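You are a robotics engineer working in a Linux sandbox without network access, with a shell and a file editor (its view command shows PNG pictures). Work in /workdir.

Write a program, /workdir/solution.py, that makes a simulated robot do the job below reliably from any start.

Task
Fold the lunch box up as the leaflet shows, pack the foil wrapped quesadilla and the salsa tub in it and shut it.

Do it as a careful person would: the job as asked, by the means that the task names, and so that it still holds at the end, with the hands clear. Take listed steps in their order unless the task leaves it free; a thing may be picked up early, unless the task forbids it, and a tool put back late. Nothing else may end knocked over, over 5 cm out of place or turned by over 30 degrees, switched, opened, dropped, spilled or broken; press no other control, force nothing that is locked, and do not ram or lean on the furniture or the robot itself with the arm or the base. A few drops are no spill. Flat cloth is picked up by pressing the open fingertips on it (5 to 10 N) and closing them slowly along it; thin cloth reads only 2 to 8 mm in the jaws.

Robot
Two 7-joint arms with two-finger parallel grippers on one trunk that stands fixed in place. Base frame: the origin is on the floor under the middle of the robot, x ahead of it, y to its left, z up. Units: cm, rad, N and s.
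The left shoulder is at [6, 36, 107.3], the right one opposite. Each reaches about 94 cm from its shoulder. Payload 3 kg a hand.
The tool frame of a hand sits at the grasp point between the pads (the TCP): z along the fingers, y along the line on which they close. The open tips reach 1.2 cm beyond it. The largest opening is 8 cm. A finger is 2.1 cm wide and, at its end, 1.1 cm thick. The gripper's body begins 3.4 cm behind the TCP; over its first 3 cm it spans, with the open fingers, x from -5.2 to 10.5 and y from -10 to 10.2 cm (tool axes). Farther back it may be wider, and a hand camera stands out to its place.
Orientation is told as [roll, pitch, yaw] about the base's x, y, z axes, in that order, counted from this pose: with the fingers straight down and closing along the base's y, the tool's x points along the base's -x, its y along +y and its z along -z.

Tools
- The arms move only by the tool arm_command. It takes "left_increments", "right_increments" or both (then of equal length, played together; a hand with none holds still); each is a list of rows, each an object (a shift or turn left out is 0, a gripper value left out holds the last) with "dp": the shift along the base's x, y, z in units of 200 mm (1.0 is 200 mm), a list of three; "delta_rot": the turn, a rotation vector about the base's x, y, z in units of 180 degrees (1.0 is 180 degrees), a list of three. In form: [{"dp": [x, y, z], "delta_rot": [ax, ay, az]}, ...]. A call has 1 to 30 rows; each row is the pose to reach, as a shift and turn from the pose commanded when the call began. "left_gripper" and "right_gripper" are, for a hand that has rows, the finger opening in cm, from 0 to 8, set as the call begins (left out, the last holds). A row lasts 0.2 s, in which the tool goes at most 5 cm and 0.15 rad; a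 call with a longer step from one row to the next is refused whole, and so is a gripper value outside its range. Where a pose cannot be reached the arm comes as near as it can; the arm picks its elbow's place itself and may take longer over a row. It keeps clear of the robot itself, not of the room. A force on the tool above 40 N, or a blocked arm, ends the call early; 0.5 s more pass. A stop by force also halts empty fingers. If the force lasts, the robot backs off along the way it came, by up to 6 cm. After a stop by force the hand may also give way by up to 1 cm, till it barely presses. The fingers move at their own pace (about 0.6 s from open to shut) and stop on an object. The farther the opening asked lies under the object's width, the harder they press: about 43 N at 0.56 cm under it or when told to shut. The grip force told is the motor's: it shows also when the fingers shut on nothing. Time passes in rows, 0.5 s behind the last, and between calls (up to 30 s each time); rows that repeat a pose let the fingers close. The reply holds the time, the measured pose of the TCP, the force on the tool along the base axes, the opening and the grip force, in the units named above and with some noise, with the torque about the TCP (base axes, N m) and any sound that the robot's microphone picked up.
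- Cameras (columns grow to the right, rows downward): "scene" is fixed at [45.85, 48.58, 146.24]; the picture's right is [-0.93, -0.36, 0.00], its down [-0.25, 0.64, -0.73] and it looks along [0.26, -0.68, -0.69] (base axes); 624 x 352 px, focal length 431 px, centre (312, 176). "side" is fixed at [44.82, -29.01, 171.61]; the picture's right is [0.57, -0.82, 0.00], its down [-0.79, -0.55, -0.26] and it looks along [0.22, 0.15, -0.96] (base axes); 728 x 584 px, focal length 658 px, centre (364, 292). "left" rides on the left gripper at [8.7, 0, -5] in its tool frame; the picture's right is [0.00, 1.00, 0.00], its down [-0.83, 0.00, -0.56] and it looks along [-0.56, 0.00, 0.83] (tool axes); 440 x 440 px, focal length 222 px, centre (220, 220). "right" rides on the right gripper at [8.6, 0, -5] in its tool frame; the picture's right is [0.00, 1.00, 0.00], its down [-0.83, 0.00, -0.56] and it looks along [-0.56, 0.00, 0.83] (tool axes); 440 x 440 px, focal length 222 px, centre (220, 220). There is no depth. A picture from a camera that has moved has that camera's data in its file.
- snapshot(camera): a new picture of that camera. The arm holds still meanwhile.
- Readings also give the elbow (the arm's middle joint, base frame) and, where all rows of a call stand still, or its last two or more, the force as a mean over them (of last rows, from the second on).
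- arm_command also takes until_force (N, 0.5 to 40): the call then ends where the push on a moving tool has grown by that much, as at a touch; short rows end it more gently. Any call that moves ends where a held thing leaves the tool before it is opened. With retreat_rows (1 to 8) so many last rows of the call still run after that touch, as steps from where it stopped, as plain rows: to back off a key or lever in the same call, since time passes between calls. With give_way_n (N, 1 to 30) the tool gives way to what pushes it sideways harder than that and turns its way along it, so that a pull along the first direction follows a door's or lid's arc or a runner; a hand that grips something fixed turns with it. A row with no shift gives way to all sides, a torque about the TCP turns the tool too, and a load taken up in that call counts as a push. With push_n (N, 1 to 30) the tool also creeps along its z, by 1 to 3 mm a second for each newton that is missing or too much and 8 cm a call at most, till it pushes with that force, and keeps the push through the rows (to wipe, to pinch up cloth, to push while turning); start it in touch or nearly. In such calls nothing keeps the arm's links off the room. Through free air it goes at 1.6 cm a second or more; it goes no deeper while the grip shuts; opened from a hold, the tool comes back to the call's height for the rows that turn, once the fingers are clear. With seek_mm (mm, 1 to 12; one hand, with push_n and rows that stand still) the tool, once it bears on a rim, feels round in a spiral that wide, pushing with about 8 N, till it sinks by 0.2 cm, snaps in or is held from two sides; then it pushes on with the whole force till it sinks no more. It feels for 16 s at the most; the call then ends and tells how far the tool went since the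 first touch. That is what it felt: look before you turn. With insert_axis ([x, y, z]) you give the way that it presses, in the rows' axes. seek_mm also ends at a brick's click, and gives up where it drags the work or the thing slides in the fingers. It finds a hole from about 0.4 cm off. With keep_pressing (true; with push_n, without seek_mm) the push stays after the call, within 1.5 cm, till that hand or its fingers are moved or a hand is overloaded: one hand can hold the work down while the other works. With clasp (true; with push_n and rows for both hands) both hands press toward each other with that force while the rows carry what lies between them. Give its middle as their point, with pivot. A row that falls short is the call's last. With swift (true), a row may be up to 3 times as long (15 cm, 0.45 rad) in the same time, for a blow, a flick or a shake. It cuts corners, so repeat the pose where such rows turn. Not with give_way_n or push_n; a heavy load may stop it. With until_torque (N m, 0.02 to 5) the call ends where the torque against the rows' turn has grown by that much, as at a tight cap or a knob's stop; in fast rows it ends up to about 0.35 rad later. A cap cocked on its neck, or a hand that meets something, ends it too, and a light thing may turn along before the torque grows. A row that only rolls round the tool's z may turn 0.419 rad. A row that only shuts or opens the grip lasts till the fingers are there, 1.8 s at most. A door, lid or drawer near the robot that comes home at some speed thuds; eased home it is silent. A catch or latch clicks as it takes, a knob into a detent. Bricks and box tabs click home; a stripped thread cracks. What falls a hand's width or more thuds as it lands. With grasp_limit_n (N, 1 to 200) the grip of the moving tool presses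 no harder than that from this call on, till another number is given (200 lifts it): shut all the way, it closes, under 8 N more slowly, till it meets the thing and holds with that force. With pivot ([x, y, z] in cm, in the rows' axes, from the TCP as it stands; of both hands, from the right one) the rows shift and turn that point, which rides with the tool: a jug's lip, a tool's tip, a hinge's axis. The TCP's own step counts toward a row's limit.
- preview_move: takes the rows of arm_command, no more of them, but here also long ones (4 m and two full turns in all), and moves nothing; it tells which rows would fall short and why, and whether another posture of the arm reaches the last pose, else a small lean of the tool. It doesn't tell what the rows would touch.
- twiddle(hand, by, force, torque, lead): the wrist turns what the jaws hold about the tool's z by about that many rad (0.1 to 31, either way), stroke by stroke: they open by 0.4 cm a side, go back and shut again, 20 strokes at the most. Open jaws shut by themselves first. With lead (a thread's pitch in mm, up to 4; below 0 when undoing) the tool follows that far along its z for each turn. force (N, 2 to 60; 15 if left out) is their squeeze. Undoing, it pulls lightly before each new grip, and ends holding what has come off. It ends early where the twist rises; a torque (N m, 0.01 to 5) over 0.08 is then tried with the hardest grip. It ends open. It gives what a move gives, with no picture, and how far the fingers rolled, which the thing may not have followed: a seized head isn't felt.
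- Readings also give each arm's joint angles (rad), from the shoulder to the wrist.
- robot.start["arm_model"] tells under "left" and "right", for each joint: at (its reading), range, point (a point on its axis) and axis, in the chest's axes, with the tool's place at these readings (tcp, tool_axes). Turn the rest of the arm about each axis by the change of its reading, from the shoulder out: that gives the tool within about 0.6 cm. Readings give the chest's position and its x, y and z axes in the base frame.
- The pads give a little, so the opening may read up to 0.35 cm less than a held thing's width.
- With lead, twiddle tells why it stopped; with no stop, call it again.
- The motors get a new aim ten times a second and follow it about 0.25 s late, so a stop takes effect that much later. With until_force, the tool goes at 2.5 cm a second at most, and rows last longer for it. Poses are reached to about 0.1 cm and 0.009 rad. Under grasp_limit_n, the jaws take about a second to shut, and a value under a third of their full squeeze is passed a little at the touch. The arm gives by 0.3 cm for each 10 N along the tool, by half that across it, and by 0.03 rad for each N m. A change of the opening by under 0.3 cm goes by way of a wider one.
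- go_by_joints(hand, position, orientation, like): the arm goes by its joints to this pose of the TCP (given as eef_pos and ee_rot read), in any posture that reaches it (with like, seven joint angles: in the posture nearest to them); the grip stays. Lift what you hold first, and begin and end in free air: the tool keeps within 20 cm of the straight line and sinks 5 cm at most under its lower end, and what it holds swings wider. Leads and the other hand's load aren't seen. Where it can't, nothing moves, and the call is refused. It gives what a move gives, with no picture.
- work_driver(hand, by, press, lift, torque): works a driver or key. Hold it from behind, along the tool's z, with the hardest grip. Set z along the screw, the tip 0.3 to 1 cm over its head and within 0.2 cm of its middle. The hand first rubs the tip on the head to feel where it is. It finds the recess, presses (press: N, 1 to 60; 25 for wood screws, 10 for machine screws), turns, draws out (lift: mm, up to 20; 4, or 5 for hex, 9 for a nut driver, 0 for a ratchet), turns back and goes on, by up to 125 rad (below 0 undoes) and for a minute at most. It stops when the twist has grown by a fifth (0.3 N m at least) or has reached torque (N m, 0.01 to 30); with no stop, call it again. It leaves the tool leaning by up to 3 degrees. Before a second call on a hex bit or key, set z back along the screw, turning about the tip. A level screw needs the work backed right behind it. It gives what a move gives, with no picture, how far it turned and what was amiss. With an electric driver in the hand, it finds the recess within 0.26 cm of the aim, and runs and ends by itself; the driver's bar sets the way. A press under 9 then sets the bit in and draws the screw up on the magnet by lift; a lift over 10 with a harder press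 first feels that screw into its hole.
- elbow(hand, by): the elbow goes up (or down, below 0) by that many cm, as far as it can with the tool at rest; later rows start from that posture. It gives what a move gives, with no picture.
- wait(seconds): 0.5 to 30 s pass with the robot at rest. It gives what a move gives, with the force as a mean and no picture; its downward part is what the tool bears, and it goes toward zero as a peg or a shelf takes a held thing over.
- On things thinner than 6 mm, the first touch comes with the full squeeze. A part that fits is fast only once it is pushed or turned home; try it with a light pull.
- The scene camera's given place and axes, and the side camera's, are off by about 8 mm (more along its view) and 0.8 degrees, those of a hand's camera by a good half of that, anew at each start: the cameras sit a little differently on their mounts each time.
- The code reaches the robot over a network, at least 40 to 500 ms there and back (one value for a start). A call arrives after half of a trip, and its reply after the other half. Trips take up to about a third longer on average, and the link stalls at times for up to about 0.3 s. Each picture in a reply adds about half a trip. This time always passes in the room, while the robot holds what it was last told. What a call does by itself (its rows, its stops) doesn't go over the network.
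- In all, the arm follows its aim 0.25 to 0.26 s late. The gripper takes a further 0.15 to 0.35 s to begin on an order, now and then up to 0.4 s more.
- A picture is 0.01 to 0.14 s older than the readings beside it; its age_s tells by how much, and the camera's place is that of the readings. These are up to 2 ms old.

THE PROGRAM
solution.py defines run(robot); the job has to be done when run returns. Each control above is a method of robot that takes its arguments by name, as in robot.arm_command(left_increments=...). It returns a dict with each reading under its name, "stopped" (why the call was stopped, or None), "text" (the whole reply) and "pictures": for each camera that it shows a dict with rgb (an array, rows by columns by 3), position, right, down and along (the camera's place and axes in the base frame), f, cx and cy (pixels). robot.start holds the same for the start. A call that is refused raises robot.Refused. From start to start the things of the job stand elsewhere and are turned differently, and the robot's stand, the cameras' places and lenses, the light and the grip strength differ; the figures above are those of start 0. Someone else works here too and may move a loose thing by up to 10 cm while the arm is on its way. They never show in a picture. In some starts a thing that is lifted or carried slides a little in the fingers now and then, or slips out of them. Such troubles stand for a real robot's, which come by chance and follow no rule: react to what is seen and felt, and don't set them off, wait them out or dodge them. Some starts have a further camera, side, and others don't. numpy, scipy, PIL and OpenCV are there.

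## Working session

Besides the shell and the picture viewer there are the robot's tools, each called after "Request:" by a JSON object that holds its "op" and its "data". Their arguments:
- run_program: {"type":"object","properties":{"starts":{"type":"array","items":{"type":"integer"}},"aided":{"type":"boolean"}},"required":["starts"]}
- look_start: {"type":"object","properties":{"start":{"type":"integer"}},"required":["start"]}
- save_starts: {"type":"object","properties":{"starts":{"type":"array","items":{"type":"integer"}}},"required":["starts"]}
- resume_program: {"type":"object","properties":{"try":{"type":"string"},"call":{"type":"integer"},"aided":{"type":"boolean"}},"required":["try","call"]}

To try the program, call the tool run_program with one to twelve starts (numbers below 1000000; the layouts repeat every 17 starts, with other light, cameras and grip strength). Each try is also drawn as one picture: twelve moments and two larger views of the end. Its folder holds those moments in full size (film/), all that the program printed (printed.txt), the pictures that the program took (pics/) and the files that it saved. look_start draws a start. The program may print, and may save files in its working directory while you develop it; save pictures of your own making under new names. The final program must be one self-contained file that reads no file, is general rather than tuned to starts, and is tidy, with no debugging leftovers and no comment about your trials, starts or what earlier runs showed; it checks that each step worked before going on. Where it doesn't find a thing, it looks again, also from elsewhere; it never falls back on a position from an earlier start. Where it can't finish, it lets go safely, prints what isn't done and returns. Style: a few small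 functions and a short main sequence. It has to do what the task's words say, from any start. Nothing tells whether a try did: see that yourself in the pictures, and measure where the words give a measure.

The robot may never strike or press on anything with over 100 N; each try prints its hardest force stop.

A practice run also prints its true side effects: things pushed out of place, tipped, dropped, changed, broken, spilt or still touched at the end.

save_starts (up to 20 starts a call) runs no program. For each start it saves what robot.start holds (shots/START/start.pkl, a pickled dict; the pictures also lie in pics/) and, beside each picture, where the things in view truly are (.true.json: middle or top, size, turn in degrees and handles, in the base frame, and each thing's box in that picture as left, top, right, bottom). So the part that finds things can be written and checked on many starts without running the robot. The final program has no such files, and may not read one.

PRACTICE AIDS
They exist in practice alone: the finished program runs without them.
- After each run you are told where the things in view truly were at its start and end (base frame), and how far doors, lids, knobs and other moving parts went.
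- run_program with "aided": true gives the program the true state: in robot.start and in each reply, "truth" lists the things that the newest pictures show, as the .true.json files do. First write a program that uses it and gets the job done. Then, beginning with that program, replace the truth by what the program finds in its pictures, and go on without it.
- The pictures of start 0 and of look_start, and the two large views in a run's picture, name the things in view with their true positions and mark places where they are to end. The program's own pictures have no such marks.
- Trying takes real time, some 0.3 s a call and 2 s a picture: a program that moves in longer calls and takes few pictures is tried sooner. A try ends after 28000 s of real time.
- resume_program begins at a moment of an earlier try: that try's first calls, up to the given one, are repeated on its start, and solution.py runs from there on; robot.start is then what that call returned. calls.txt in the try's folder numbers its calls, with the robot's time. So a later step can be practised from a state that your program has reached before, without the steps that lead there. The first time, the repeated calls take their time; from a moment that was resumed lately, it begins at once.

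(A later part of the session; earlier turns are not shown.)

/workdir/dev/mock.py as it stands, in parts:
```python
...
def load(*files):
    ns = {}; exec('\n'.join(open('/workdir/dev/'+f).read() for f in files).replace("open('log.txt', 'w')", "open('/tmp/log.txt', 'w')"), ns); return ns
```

```bash
cd /workdir && cat dev/m2.py && cat dev/v.py
```

```text
"""mock run of src/: usage m2.py START [first step] [last step]"""
import sys, os, time; sys.path.insert(0,'/workdir/dev')
import mock as MK, model as MD, common
os.makedirs('/tmp/mk',exist_ok=True); os.chdir('/tmp/mk')
exec(''.join(open('/workdir/src/'+f).read() for f in ('a_core.py','b_sight.py','c_job.py','d_steps.py')))
np.set_printoptions(precision=1, suppress=True, linewidth=200)
EDGES=[40,40,30,35,40,40,30,25,30,30,35,40,30,40,25,40,25]
AB={'front':'FW','back':'BW','lid':'LID','tuck':'TF',**{f'{s} {a}':s[0].upper()+b for s in('left','right') for a,b in (('side','OW'),('rim','WT'),('inner','IW'),('front ear','FE'),('back ear','BE'),('wing','LW'))}}
def check(ok, problem):
    if not ok and ('short' in str(problem)): print('   CHECK', problem)
def where():
    f = sys._getframe(1); out=[]
    while f:
        n=f.f_code.co_qualname
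        if f.f_code.co_filename=='<string>' and not n.startswith(('Rig.','Arm.')) and '<' not in n and n not in('attempt','run'): out.append(f'{f.f_code.co_name}:{f.f_lineno-f.f_code.co_firstlineno}')
        f=f.f_back
    return '<'.join(out[:2])
REPORT={}; VERB=os.environ.get('V')
Arm.gap=property(lambda a: 4.3 if a.side>0 and a.rig.carried else max(.25,float(a.reading('finger_gap'))))
def setup(st, hulls=True):
    global m, job, T, RIGHT, ST
    ST=st
    m=MK.Mock(st); T=common.truth(st); RIGHT={26.2:-53,21.2:-58,16.2:-63}.get(T.get('white lid',{}).get('centre',[0,26.2])[1],-53)
    job=Job(m); REPORT.clear(); m.check(); Y0=m.worst['elbow']
    tf=lambda n: Frame([*T[n]['centre'][:2],74.],T[n]['yaw'])
    def find_box(p, *a, **k):
        if job.box.frame is None: job.box.frame=tf('lunch box')
    def find_food(food,p):
        if food.frame is None: food.frame=tf('salsa tub' if 'tub' in food.name else 'foil wrapped quesadilla')
    job.find_box, job.find_food = find_box, find_food
    S=job.sight; S.fit=lambda *a,**k:1; S.learn_wood=lambda p:0; S.table_sides=lambda p:(EDGES[st%17],RIGHT)
    S.map=lambda *a: np.float32((S.xs[:,None]>EDGES[st%17])&(S.xs[:,None]<EDGES[st%17]+34)&(S.ys>RIGHT))
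    class FixedTable(type(S)):
        table=property(lambda s:74.,lambda s,v:None)
    S.__class__=FixedTable
    call=job.call
    def logged(control, **a):
        global W, CTRL
        W=where(); CTRL=control; m.reset(); r=call(control, **a); w=m.worst; R=REPORT.setdefault(W,{})
        for k,v,bad in (('arms',w['arms'],w['arms'][0]<3.8),('ymin',(w['elbow'],),w['elbow']<RIGHT+.5 and not ('survey' in W and w['elbow']>Y0-1) and not (m.cmd['right'][0][1]-12.1<w['elbow'])),('lim',w['lim'],w['lim'][0]<.1),('err',(-w['err'],),w['err']>.3),('speed',(-w['speed'],),w['speed']>.45)):
            if bad: R[k]=min(R.get(k,v),v)
        job.ncalls=getattr(job,'ncalls',0)+1
        if VERB and m.hook and control!='snapshot':
            print('      ',W,control[:2],*[f'{h[0]} {m.cmd[h][0]} q{m.q[h]}' for h in m.q if h+'_increments' in a or a.get('hand')==h], w['arms'][0], w['elbow'])
        return r
    job.call=logged
    type(job).clicks=property(lambda s:2,lambda s,v:None)
    def hook(s):
        if not job.box.frame or not hulls: return
        B=job.box.frame; R=REPORT.setdefault(W,{}); H={}
        for h in s.q:
            p,r=s.cmd[h]; H[h]=MD.hand_hulls(B.local(p), B.axes.T@r, s.gap[h])
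        def put(d,pre):
            for k,v in d.items(): R[pre+k]=min(R.get(pre+k,9),round(v,1))
        put(MD.clear(H['left'],H['right'],.6),'LR ')
        key=tuple(job.box.folds.values())
        if hook.key!=key: hook.key=key; hook.card=MD.card(**{AB[k]:v for k,v in job.box.folds.items() if k in AB})
        for h in H:
            if np.linalg.norm(s.cmd[h][0]-hook.last.get(h,0))<.05: continue
            hook.last[h]=s.cmd[h][0]
            put(MD.clear(H[h] if CTRL=='go_by_joints' else H[h][2:],hook.card,1.5 if CTRL=='go_by_joints' else .2),h[0]+('J ' if CTRL=='go_by_joints' else ' '))
            if s.cmd[h][0][0]>job.edge+3 if job.edge else 0: put(MD.low(H[h][2:],.4),h[0]+' low ')
    hook.key=None; hook.last={}; m.hook=hook
    return job
def steps(job):
    src=open('/workdir/src/d_steps.py').read(); i=src.index('    steps = ['); j=src.index('    for number')
    ns={**globals(),'job':job}; exec('if 1:\n'+src[i:j],ns); return ns['steps']
def show():
    for w,R in REPORT.items():
        if R: print('   ',ST,w,' '.join(f"{k}={' '.join(map(str,v)) if isinstance(v,tuple) else v};" for k,v in R.items()))
    REPORT.clear()
if __name__=='__main__':
    first,last=[int(a) for a in sys.argv[2:4]] or (0,99)
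    for st in map(int,sys.argv[1].split(',')):
        job=setup(st); hk=m.hook
        for i,(f,*a) in enumerate(steps(job)):
            if i>last: break
            m.hook=hk if i>=first else None; n,t=getattr(job,'ncalls',0),m.t; f(job,*a)
            if i>=first and job.ncalls>n: print(st,i,f.__name__,job.ncalls-n,'calls',round(m.t-t),'s'); show()
            REPORT.clear()
        print('right end',RIGHT,'total',job.ncalls,round(m.t))
import pickle, glob, time, sys
from PIL import Image
exec(open('/workdir/src/a_core.py').read()+open('/workdir/src/b_sight.py').read())
np.set_printoptions(precision=2, suppress=True, linewidth=200)
def looks(d): return [pickle.load(open(f,'rb')) for f in sorted(glob.glob(f'/workdir/runs/{d}/look*.pkl'))]
def pic(L): p=Picture(L['picture'],L['camera']); p.rgb=L['picture']['rgb']; return p
NAMES={'front':'front wall','back':'back wall','lid':'lid','tuck':'tuck flap',**{f'{s} {a}':f'{s} {b}' for s in('left','right') for a,b in (('side','outer wall'),('rim','wall top'),('inner','inner wall'),('front ear','front ear'),('back ear','back ear'),('wing','lid wing'))}}
def truefolds(T): return {'floor':0.,**{k:T.get('lunch box '+v,{}).get('now',0.) for k,v in NAMES.items()}}
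def trueframe(T,n='lunch box'): t=T[n]; return Frame([*t['centre'][:2],74.],t['yaw'])
def overlay(S,things,p,k=2,dots=True):
    im=cv2.resize(p.rgb,None,fx=k,fy=k,interpolation=cv2.INTER_CUBIC)
    for t in things:
        C=t.corners(t.frame,t.folds); s,tg,n=S.edges(C,p,3)
        for c in C: cv2.polylines(im,[np.int32(16*((p.pixels(c[1],S.error[p.camera]).clip(-2000,2000)+.5)*k-.5))],True,(0,90,255),1,cv2.LINE_AA,4)
        at=p.pixels(on_edges(C,s),S.error[p.camera]); q=at+s[:,3:]*(tg-(at*s[:,3:]).sum(1))[:,None]
        if dots:
            for x in q: cv2.circle(im,tuple(map(int,((x+.5)*k-.5)*16)),16,(255,0,0),-1,cv2.LINE_AA,4)
    return im
def case(run, n, name='lunc'):
    """sight, thing (prior), picture, look for the fit after call n"""
    pr=pickle.load(open(f'/workdir/runs/{run}/fit{n:03d}_{name}.pkl','rb')); L=pickle.load(open(f'/workdir/runs/{run}/look{n:03d}.pkl','rb'))
    S=Sight(); S.error,S.wood,S.table=pr['error'],pr['wood'],pr['table']
    t=Thing(pr['thing'],{'lunc':lunch_box(),'ques':QUESADILLA,'sals':TUB}[name]); t.frame=Frame(pr['frame'][:3],pr['frame'][3]); t.folds.update(pr['folds'])
    return S,t,pic(L),L,pr
```

```bash
cd /workdir && ls runs | tail -8 && sed -n '/== fold_right_ears/,$p' runs/086_start14/log.txt | cut -c1-220
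```

```text
084_start10
084_start13
085_start0
085_start14
085_start9
086_start0
086_start14
086_start9
== fold_right_ears t 251.0
[145] hold_box:5 r[24.2 19.7 24.2] F[0.1 0.2 0.2] g0.00 | BW=70 FW=56 @32.7,-8.6,-91
[146] hold_box:6 l[17.3 -0.2 24.0] F[0.2 0.5 -0.6] g5.96 r[24.0 19.7 24.2] F[-0.3 -0.1 0.3] g0.00 | BW=70 FW=56? @32.7,-8.6,-91
[147] hold_box:6 l[15.2 11.1 24.2] F[1.1 0.4 0.0] g5.96 | BW=70 FW=56? @32.7,-8.6,-91
[148] hold_box:6 | BW=70 FW=56? @32.7,-8.6,-91
   FIT hold_box:6 lunch box q=0.69 err [ 0.09 -0.19 -0.02] -0.7 prior [0. 0.] front 62/56 back 71/70
[149] hold_box:9 l[5.2 -7.0 10.0] F[0.1 0.1 0.1] g5.96 | BW=70 FW=56 @32.7,-8.6,-91
[150] hold_box:9 l[5.3 -7.0 7.1] F[-0.0 -0.2 0.3] g5.96 | BW=70 FW=56 @32.7,-8.6,-91
[151] hold_box:10 l[5.4 -6.3 4.1] F[0.7 0.1 0.6] g5.96 | BW=70 FW=56 @32.7,-8.6,-91
[152] hold_box:10 l[5.4 -6.2 4.0] F[-0.6 -0.4 -0.7] g5.96 | BW=70 FW=56 @32.7,-8.6,-91
[153] hold_box:11 l[5.3 -6.6 4.0] F[-0.6 -0.2 -0.1] g2.99 | BW=69 FW=56 @33.0,-8.7,-92
[154] hold_box:12 l[5.3 -6.3 4.2] F[1.2 0.3 7.7] g0.25 | BW=67 FW=74 @32.9,-8.6,-91
[155] hold_box:15 l[5.3 -5.9 4.4] F[1.4 -2.6 7.3] g0.25 | BW=65 FW=82 @53.1,-10.1,-90
[156] hold_box:16 l[5.3 -5.8 4.4] F[3.3 -2.0 12.5] g0.25 r[22.8 -1.1 24.2] F[-0.2 0.4 -0.2] g0.00 | BW=65 FW=82 @53.1,-10.2,-90
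[157] hold_box:17 l[5.3 -6.9 4.4] F[-0.3 0.6 -0.1] g0.91 | BW=65 FW=64 @54.1,-10.3,-91 tilt2
[158] hold_box:18 l[5.8 -7.1 4.0] F[1.4 1.0 6.0] g1.03 | BW=64 FW=63 @54.3,-10.1,-90
[159] hold_box:18 l[5.8 -7.1 4.0] F[1.2 -1.3 7.0] g1.02 | BW=64 FW=63 @54.3,-10.1,-90
[160] hold_box:19 l[5.8 -6.0 4.3] F[0.3 0.9 12.4] g0.32 | BW=64 FW=80 @53.5,-10.0,-90
[161] hold_box:21 l[5.8 -6.1 4.2] F[1.2 1.3 13.1] g0.32 r[15.1 1.5 24.2] F[0.4 -0.2 0.5] g0.00 | BW=64 FW=80 @53.5,-10.0,-90
[162] hold_box:21 l[5.8 -6.1 4.2] F[1.2 1.3 13.1] g0.32 | BW=64 FW=80 @53.5,-10.0,-90
   FIT hold_box:21 lunch box q=0.79 err [-0.03 -0.03 -0.02] -0.0 prior [-0.  -0.5] back 65/64
[163] start_back_ear:4 l[5.8 -6.1 4.2] F[1.6 0.5 12.4] g0.32 r[15.0 1.5 24.2] F[-0.8 0.0 0.2] g7.01 | BW=64 FW=80 @53.5,-10.0,-90
[164] start_back_ear:4 l[5.8 -6.1 4.2] F[0.5 1.3 11.9] g0.32 r[17.6 4.9 10.5] F[0.6 -0.3 0.6] g7.01 | BW=64 FW=80 @53.5,-10.0,-90
[165] start_back_ear:4 l[5.8 -6.1 4.2] F[1.0 1.4 12.2] g0.32 r[17.3 4.7 5.7] F[-0.1 0.6 -0.3] g7.01 | BW=64? FW=80 @53.5,-10.0,-90
[166] start_back_ear:5 l[5.8 -6.1 4.2] F[0.4 0.6 11.4] g0.32 r[12.7 4.7 2.7] F[2.2 0.2 -0.4] g7.01 | BW=66 FW=80 @53.6,-9.9,-89
[167] start_back_ear:6 l[5.7 -6.0 4.2] F[1.3 2.6 9.7] g0.32 r[11.1 1.3 10.8] F[-0.2 -0.1 -0.8] g7.01 | BW=66? FW=80 RBE=47 @53.4,-10.0,-90
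[168] fold_ear:5 l[5.7 -6.0 4.2] F[0.1 2.3 10.7] g0.32 r[11.1 1.3 10.8] F[0.3 -0.4 -0.4] g0.00 | BW=66? FW=80 RBE=47 @53.4,-10.0,-90
[169] fold_ear:5 l[5.7 -6.0 4.2] F[1.3 1.8 10.3] g0.32 r[14.7 -9.0 9.2] F[-0.6 0.1 -0.8] g0.00 | BW=69 FW=80 RBE=47 @53.4,-10.0,-90
[170] fold_ear:6 l[5.7 -6.0 4.2] F[0.1 1.3 10.6] g0.32 r[11.7 -9.0 3.0] F[0.1 -0.8 -0.7] g0.00 | BW=69 FW=80 RBE=47 @53.4,-10.0,-90
[171] fold_ear:7 l[5.7 -6.0 4.2] F[0.7 0.8 9.2] g0.32 r[6.8 -2.3 3.7] F[1.3 1.8 -0.3] g0.00 | BW=69 FW=80 RBE=47 RFE=147 @53.4,-10.0,-90
[172] fold_ear:9 l[5.7 -6.0 4.2] F[0.6 1.3 8.7] g0.32 r[12.2 -3.2 8.6] F[0.2 -0.5 0.1] g0.00 | BW=69? FW=80 RBE=47 RFE=77 @53.4,-10.0,-90
[173] fold_right_ears:6 l[5.7 -6.0 4.2] F[1.3 1.7 9.8] g0.32 r[12.1 -3.5 24.4] F[0.3 -0.4 -1.1] g0.00 | BW=69 FW=80 RBE=47 RFE=77 @53.4,-10.0,-90
[174] fold_right_ears:6 l[5.7 -6.0 4.2] F[1.6 1.4 10.1] g0.32 r[15.0 2.1 24.2] F[-0.9 0.7 0.8] g0.00 | BW=69 FW=80 RBE=47? RFE=77 @53.4,-10.0,-90
[175] fold_right_ears:6 l[5.7 -6.0 4.2] F[1.6 1.4 10.1] g0.32 | BW=69 FW=80 RBE=47? RFE=77 @53.4,-10.0,-90
   FIT fold_right_ears:6 lunch box q=0.88 err [ 0.02  0.01 -0.02] -0.0 prior [0.  0.1] back 70/69
[176] fold_ear:5 l[5.7 -6.0 4.2] F[1.1 1.4 9.5] g0.32 r[15.8 6.2 9.6] F[0.2 -0.3 0.3] g0.00 | BW=69 FW=80 RBE=47 RFE=77? @53.4,-10.0,-90
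[177] fold_ear:6 l[5.7 -6.0 4.2] F[0.5 2.0 10.2] g0.32 r[12.9 6.3 3.3] F[0.5 0.3 0.9] g0.00 | BW=69 FW=80 RBE=47 RFE=77 @53.4,-10.0,-90
[178] fold_ear:7 l[5.7 -6.0 4.2] F[0.2 1.6 9.0] g0.32 r[6.5 3.3 5.0] F[1.0 -0.7 0.6] g0.00 | BW=60 FW=80 RBE=138 RFE=77 @53.4,-10.0,-90
[179] fold_ear:9 l[5.7 -5.9 4.2] F[-0.3 1.7 7.6] g0.32 r[13.2 3.9 9.4] F[0.7 -0.3 -0.8] g0.00 | BW=60? FW=80 RBE=72 RFE=77 @53.3,-10.0,-90
== crease_right_flap t 322.5
[180] hold_box:21 l[5.7 -5.9 4.2] F[1.1 0.6 9.7] g0.32 r[13.1 4.1 24.2] F[0.4 0.3 -0.6] g0.00 | BW=59 FW=80 RBE=72 RFE=77 @53.3,-10.0,-90
[181] hold_box:21 l[5.7 -5.9 4.2] F[0.6 1.0 9.5] g0.30 r[15.0 2.1 24.2] F[-0.4 0.0 -0.1] g0.00 | BW=59 FW=80 RBE=72 RFE=77 @53.3,-10.0,-90
[182] hold_box:21 l[5.7 -5.9 4.2] F[0.6 1.0 9.5] g0.30 | BW=59 FW=80 RBE=72 RFE=77 @53.3,-10.0,-90
   FIT hold_box:21 lunch box q=0.78 err [ 0.02  0.04 -0.02] -0.1 prior [0.  0.1] back 60/59
[183] crease_flap:13 l[5.9 -5.9 4.0] F[0.1 0.0 0.0] g0.28 r[14.9 2.2 24.2] F[0.7 -0.9 -0.7] g0.00 | BW=59 FW=81 RBE=72 RFE=77 @53.2,-10.1,-90
   STOP stopped in row 2 (left hand): the force on the tool passed its limit at 40 N (the readings are from after the stop); the commanded pose is now the measured one
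   FAILED check:2 stopped in row 2 (left hand): the force on the tool passed its limit at 40 N (the readings are from after the stop); the commanded pose is now the measured one
```

```bash
cd /workdir && python3 -c "
import pickle
L=pickle.load(open('runs/086_start14/look182.pkl','rb'))
print(L['reply'])
"; cat dev/mock.py | head -120; cat dev/s5.py | head -120
```

```text
{'stopped': None, 'time_s': 326.2, 'left_eef_pos': [47.4, -4.26, 78.16], 'left_ee_rot': [0.159, -0.466, -1.644], 'left_contact_force': [1.0, 0.6, 9.5], 'left_wrist_torque': [-0.08, -0.18, -0.01], 'left_finger_gap': 0.3, 'left_grasp_force': 10.0, 'left_joint angles': [0.049, 0.761, 0.489, 2.157, -1.236, -0.061, 0.003], 'left_elbow': [33.25, 31.0, 125.0], 'right_eef_pos': [55.37, -25.04, 98.18], 'right_ee_rot': [0.0, -0.002, 1.571], 'right_contact_force': [0.0, 0.4, -0.1], 'right_wrist_torque': [0.0, -0.01, 0.0], 'right_finger_gap': 0.0, 'right_grasp_force': 28.1, 'right_joint angles': [0.094, -0.007, 0.124, 2.327, 0.005, 0.822, -1.356], 'right_elbow': [13.81, -34.14, 138.79], 'chest position': [0.01, -0.0, 107.31], 'chest axes': [[1.0, 0.0, 0.0001], [0.0, 1.0, 0.0], [-0.0001, 0.0, 1.0]], 'arm_model': {'left': {'at': [-0.13474, -0.34366, 0.81455, 2.33857, 0.28449, 1.06151, 0.50841], 'range': [[-2.86234, 2.86234], [-1.72788, 1.72788], [-2.86234, 2.86234], [0.10472, 3.03687], [-2.86234, 2.86234], [-0.57596, 3.12414], [-3.64774, 2.07694]], 'point': [[6.0, 36.0, 0.0], [6.0, 36.0, 0.0], [-4.55, 34.57, 29.75], [1.54, 29.34, 31.66], [33.08, 9.13, 19.85], [33.08, 9.13, 19.85], [40.77, 4.85, 9.15]], 'axis': [[0.0, 0.0, -1.0], [-0.1344, 0.9909, 0.0], [0.3338, 0.0453, -0.9416], [0.5865, 0.772, 0.245], [-0.7628, 0.4248, 0.4876], [0.4865, 0.8737, 0.0], [0.0, 0.0, 1.0]], 'slides': [False, False, False, False, False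, False, False], 'tcp': [40.77, 4.85, -0.85], 'tool_axes': [[-1.0, -0.0003, 0.0], [-0.0003, 1.0, 0.0], [0.0, 0.0, -1.0]]}, 'right': {'at': [-0.11903, -0.42534, 0.02478, 2.63649, 0.01274, 0.93044, -0.10472], 'range': [[-2.86234, 2.86234], [-1.72788, 1.72788], [-2.86234, 2.86234], [0.10472, 3.03687], [-2.86234, 2.86234], [-0.57596, 3.12414], [-3.64774, 2.07694]], 'point': [[6.0, -36.0, 0.0], [6.0, -36.0, 0.0], [-6.95, -34.45, 28.78], [0.54, -35.14, 32.19], [36.07, -38.75, 15.86], [36.07, -38.75, 15.86], [44.83, -39.66, 5.16]], 'axis': [[0.0, 0.0, 1.0], [0.1188, 0.9929, 0.0], [-0.4097, 0.049, 0.9109], [0.0964, 0.9953, -0.0102], [0.7975, -0.0834, -0.5975], [0.104, 0.9946, 0.0], [0.0, 0.0, -1.0]], 'slides': [False, False, False, False, False, False, False], 'tcp': [44.83, -39.66, -4.84], 'tool_axes': [[-1.0, -0.0005, 0.0], [-0.0005, 1.0, 0.0], [0.0, 0.0, -1.0]]}}, "right joints allow a turn about the tool's z of": [2.793, -2.793], "left joints allow a turn about the tool's z of": [3.665, -4.363], 'taken': '', 'left_mean force': [1.53, 0.81, 10.36], 'right_mean force': [0.05, -0.14, -0.07]}
"""kinematic stand-in for the robot: postures, joint limits, elbow, arm-arm distance"""
import pickle, numpy as np
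from scipy.spatial.transform import Rotation as Rot
DOWN = np.diag([-1., 1., -1.])
def rv(a, t):
    K = np.array([[0, -a[2], a[1]], [a[2], 0, -a[0]], [-a[1], a[0], 0]]); return np.eye(3)+np.sin(t)*K+(1-np.cos(t))*K @ K
class Mock:
    class Refused(Exception): pass
    def __init__(s, st=14):
        S = pickle.load(open(f'/workdir/shots/{st}/start.pkl', 'rb')); s.S = S; s.M = S['arm_model']; s.CH = np.array(S['chest position'])
        s.q = {h: np.array(S[h+'_joint angles']) for h in ('left', 'right')}; s.gap = dict(left=8, right=8)
        s.A = {h: (np.array(m['axis'])/np.linalg.norm(m['axis'], axis=1)[:, None], np.array(m['point'])) for h, m in s.M.items() if h in s.q}
        s.cmd = {h: s.fk(h, s.q[h])[:2] for h in s.q}; s.t = 0; s.truth = []; s.reset(); s.start = {**S, **s.reply()}; s.hook = None
    def reset(s): s.worst = dict(arms=(99,), elbow=99, lim=(9,), err=0, speed=0)
    def fk(s, h, q):
        m = s.M[h]; R = np.eye(3); t = np.zeros(3); a = []; p = []
        for ax, pt, d in zip(*s.A[h], q-m['at']):
            a.append(R @ ax); p.append(R @ pt+t); r = rv(ax, d); t = t+R @ (pt-r @ pt); R = R @ r
        P = R @ m['tcp']+t; a = np.array(a); p = np.array(p)
        return P+s.CH, Rot.from_matrix(R @ np.array(m['tool_axes']).T).as_matrix(), np.c_[np.cross(a, P-p), a*20].T, a, p+s.CH
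    def solve(s, h, q, P, R, like=None, n=5):
        rg = np.array(s.M[h]['range']); q = q.copy()
        for i in range(n):
            p, r, J = s.fk(h, q)[:3]; e = np.r_[P-p, 20*Rot.from_matrix(R @ r.T).as_rotvec()]
            if like is None and np.abs(e).max() < .02: break
            for k in range(2):
                Ji = J.T @ np.linalg.inv(J @ J.T+np.eye(6)*.05); d = Ji @ e
                if like is not None and i < n-10: d += (np.eye(7)-Ji @ J) @ (like-q)*.3
                d *= min(1, .25/max(1e-9, np.abs(d).max())); bad = (q+d < rg[:, 0]) | (q+d > rg[:, 1])
                if not bad.any(): break
                J = J*~bad
            q = np.clip(q+d, rg[:, 0], rg[:, 1])
        return q, np.linalg.norm(e)
    def balls(s, h, q):
        P, R, _, a, p = s.fk(h, q); E, W = p[3], p[4]; f = a[4]*np.sign(a[4] @ (W-E)); a6 = a[5]; z = R[:, 2]; out = []
        def cap(n, u, v, r): out.extend((n, c, r) for c in np.linspace(u, v, int(np.linalg.norm(u-v)/2.5)+2))
        cap('elbow', E-6*a[3], E+6*a[3], 6); cap('fore', W-34*f, W-21*f, 6); cap('fork', W-20*f+6*a6, W+8*a6, 4.8); cap('l6', W-2*a6, W+5*a6, 5.2)
        cap('l7', P-25*z, P-13*z, 5); cap('hand', P-7*z-8*R[:, 1], P-7*z+8*R[:, 1], 4); cap('cam', P-7*z+9*R[:, 0], P-8*z, 1.8)
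        return [o[0] for o in out], np.array([o[1] for o in out]), np.array([o[2] for o in out])
    def apart(s, q=None):
        q = q or s.q; (n, c, r), (m, d, t) = [s.balls(h, q[h]) for h in ('left', 'right')]
        D = np.linalg.norm(c[:, None]-d, axis=2)-r[:, None]-t
        H = np.isin(n, ('hand', 'cam'))[:, None] & np.isin(m, ('hand', 'cam')); D = D+H*30
        i, j = np.unravel_index(D.argmin(), D.shape); return round(D[i, j], 1), n[i], m[j]
    def check(s):
        w = s.worst; w['arms'] = min(w['arms'], s.apart()); n, c, r = s.balls('right', s.q['right']); w['elbow'] = min(w['elbow'], round((c[:, 1]-r).min(), 1))
        for h, q in s.q.items():
            rg = np.array(s.M[h]['range']); d = np.minimum(q-rg[:, 0], rg[:, 1]-q); w['lim'] = min(w['lim'], (round(d.min(), 2), h[0], int(d.argmin())+1))
        if s.hook: s.hook(s)
    def reply(s):
        r = dict(stopped=None, text='', time_s=s.t, truth=s.truth, pictures={})
        for h, q in s.q.items():
            p, R = s.cmd[h]
            r.update({h+'_eef_pos': p, h+'_ee_rot': Rot.from_matrix(R @ DOWN).as_euler('xyz'), h+'_contact_force': np.zeros(3), h+'_finger_gap': s.gap[h], h+'_joint angles': q, h+'_grasp_force': 0, h+'_elbow': s.fk(h, q)[4][3], h+'_wrist_torque': np.zeros(3)})
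        return r
    def arm_command(s, **a):
        hs = [h for h in s.q if h+'_increments' in a]; c0 = dict(s.cmd)
        for h in hs: s.gap[h] = a.get(h+'_gripper', s.gap[h])
        for i in range(len(a[hs[0]+'_increments'])):
            for h in hs:
                row = a[h+'_increments'][i]; s.cmd[h] = (c0[h][0]+20*np.array(row.get('dp', [0]*3)), Rot.from_rotvec(np.pi*np.array(row.get('delta_rot', [0]*3))).as_matrix() @ c0[h][1])
                q, e = s.solve(h, s.q[h], *s.cmd[h], n=8); s.worst['speed'] = max(s.worst['speed'], round(np.abs(q-s.q[h]).max(), 2)); s.q[h] = q; s.worst['err'] = max(s.worst['err'], round(e, 1))
            s.t += .2; s.check()
        s.t += .6; return s.reply()
    def go_by_joints(s, hand, position, orientation, like):
        s.cmd[hand] = (np.array(position), Rot.from_euler('xyz', orientation).as_matrix() @ DOWN); q0 = s.q[hand]
        q, e = s.solve(hand, np.array(like), *s.cmd[hand], like=np.array(like), n=80); s.worst['err'] = max(s.worst['err'], round(e, 1)); keep = s.cmd[hand]
        for f in np.linspace(0, 1, 9)[1:]: s.q[hand] = q0+(q-q0)*f; s.cmd[hand] = s.fk(hand, s.q[hand])[:2]; s.check()
        s.cmd[hand] = keep; s.t += 2; return s.reply()
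    def snapshot(s, camera): return dict(text='', stopped=None, truth=s.truth, pictures={camera: s.S['pictures'][camera]})
    def preview_move(s, **a): return s.reply()
    def put(s, c, yaw, **ang):
        s.truth = [dict(name='lunch box', centre=list(c), yaw=yaw, tilt=0)]+[dict(name='lunch box '+k.replace('_', ' '), now=v) for k, v in ang.items()]
def load(*files):
    ns = {}; exec('\n'.join(open('/workdir/dev/'+f).read() for f in files).replace("open('log.txt', 'w')", "open('/tmp/log.txt', 'w')"), ns); return ns
def flap_face(B, a, r=9., v=-3.): return np.array([8.33+r*cosd(a)+.15*sind(a), v, .15+r*sind(a)-.15*cosd(a)]), np.array([sind(a), 0, -cosd(a)])
def flap_over(g, h, B, top=108):
    at = lambda a: against(B, *flap_face(B, a), H0)
    g.move(**{h: [at(a) for a in range(72, top+1, 6)]}, step=1.5); g.log('flap top', B=B)
    p, R = flap_edge(B, 42, 2, out=1.5)
    g.move(**{h: [at(a) for a in range(100, 69, -10)]+[flap_edge(B, a, 2) for a in (60, 50)]+[(p, R), (p-R[:, 2]*7, R)]}, step=2); g.log('flap free', B=B)
def clamp(B, u, v, z, G=6.2):
    H = hand(180, 75); return B.pose((u, v, z), H, (-1.05, np.sign(H[1, 1])*G/2, 1.2))
def clamp_walls(g, h, B, inward):
    fly(g, h, clamp(B, 14, 11, 7.5), inward, 4, 6.2)
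    g.move(**{h: [clamp(B, 8, 11, 5.9), clamp(B, 8, 6.2, 5.9)]}, step=1.5); g.log('forward', B=B)
    exact(g, h, clamp(B, 7.5, 5.45, 4.9), step=.6); g.log('above', B=B)
    g.move(**{h: [g.cmd[h]]*8}, push_n=15, insert_axis=DN, keep_pressing=True); g.log('pressed', B=B)
def flap_up(g, h, B, inward):
    H = lambda a: hand(270, 0, np.interp(a, (35, 70), (32, 20)))
    edge = lambda a, out=0: B.pose(np.array([8.33+10.75*cosd(a)+out, -1.5, .15+10.75*sind(a)-2]), H(a), (0, 1.9*np.sign(-H(a)[0, 1]), 1.2))
    fly(g, h, edge(32, 2), inward, 6, 0)
    g.move(**{h: [edge(a) for a in range(32, 73, 8)]+[against(B, *flap_face(B, a, v=-1.5), H(a)) for a in (80, 88)]}, step=1.5); g.log('flap 88', B=B)
def finger_on(B, q, n, H, gap, at=0., reach=1.5):
    """the inner finger bears on the plane through q from the n side; at: how far from its tip it is level with q"""
    k = -np.sign(H[0, 1]); P = lambda y, d: np.array([0, k*(gap/2+y*(1.1+.41*d)), 1.2-d]); T = P(1, at) if at else P(.5, 0)
    V = (np.array([P(0, 0), P(1, 0), P(1, at or reach)])-T) @ H.T
    return B.pose(q+n*(-V @ n).max(), H, T)
def roll_path(B, G=5., v=-.7):
    up = [finger_on(B, *flap_face(B, a, 10.75, v), hand(270, 0, 20), G, 1.6) for a in (*range(30, 86, 8), 90)]
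    def over(b):
        w = min(.75*b, 70); c = np.array([8.33-.7*sind(w), v, 5.24+.7*cosd(w)]); n = np.array([cosd(b), 0, sind(b)])
        return finger_on(B, c+np.interp(b, (90, 145), (3.5, 3.4))*np.array([-sind(b), 0, cosd(b)])+.15*n, n, hand(270, 0, np.interp(b, (40, 100), (20, 4))), G)
    return up, over
def roll_over(g, h, B, inward):
    up, over = roll_path(B); p, R = up[0]
    fly(g, h, (p+B.R @ [1.5, 0, 0], R), inward, 6, 5)
    g.move(**{h: up}, step=1.5); g.log('flap 90', B=B)
    for top in (50, 90, 120, 140):
        g.move(**{h: [over(b) for b in range({50: 10, 90: 60, 120: 100, 140: 130}[top], top+1, 10)]}, step=1); g.log(f'b {top}', B=B)
    at = lambda u, z: B.pose((u, -1, z), hand(270, 0, 1))
    g.move(**{h: at(8, 1.9)}, step=.5); g.log('centred', B=B)
    for gap in (3.8, 2.8, 2, 1.4):
        g.move(**{h: [at(8, 1.9)]*2}, grip=gap); g.log(f'gap {gap}', B=B); say([l for l in g.r['text'].split('\n') if 'ound' in l or 'lick' in l])
    g.move(**{h: [at(8, 1.9)]*3}, grip=0); g.log('shut', B=B); say(g.r['text'][-400:])
    g.move(**{h: [at(8, 1.9)]*3}, grip=3); g.log('open', B=B)
```

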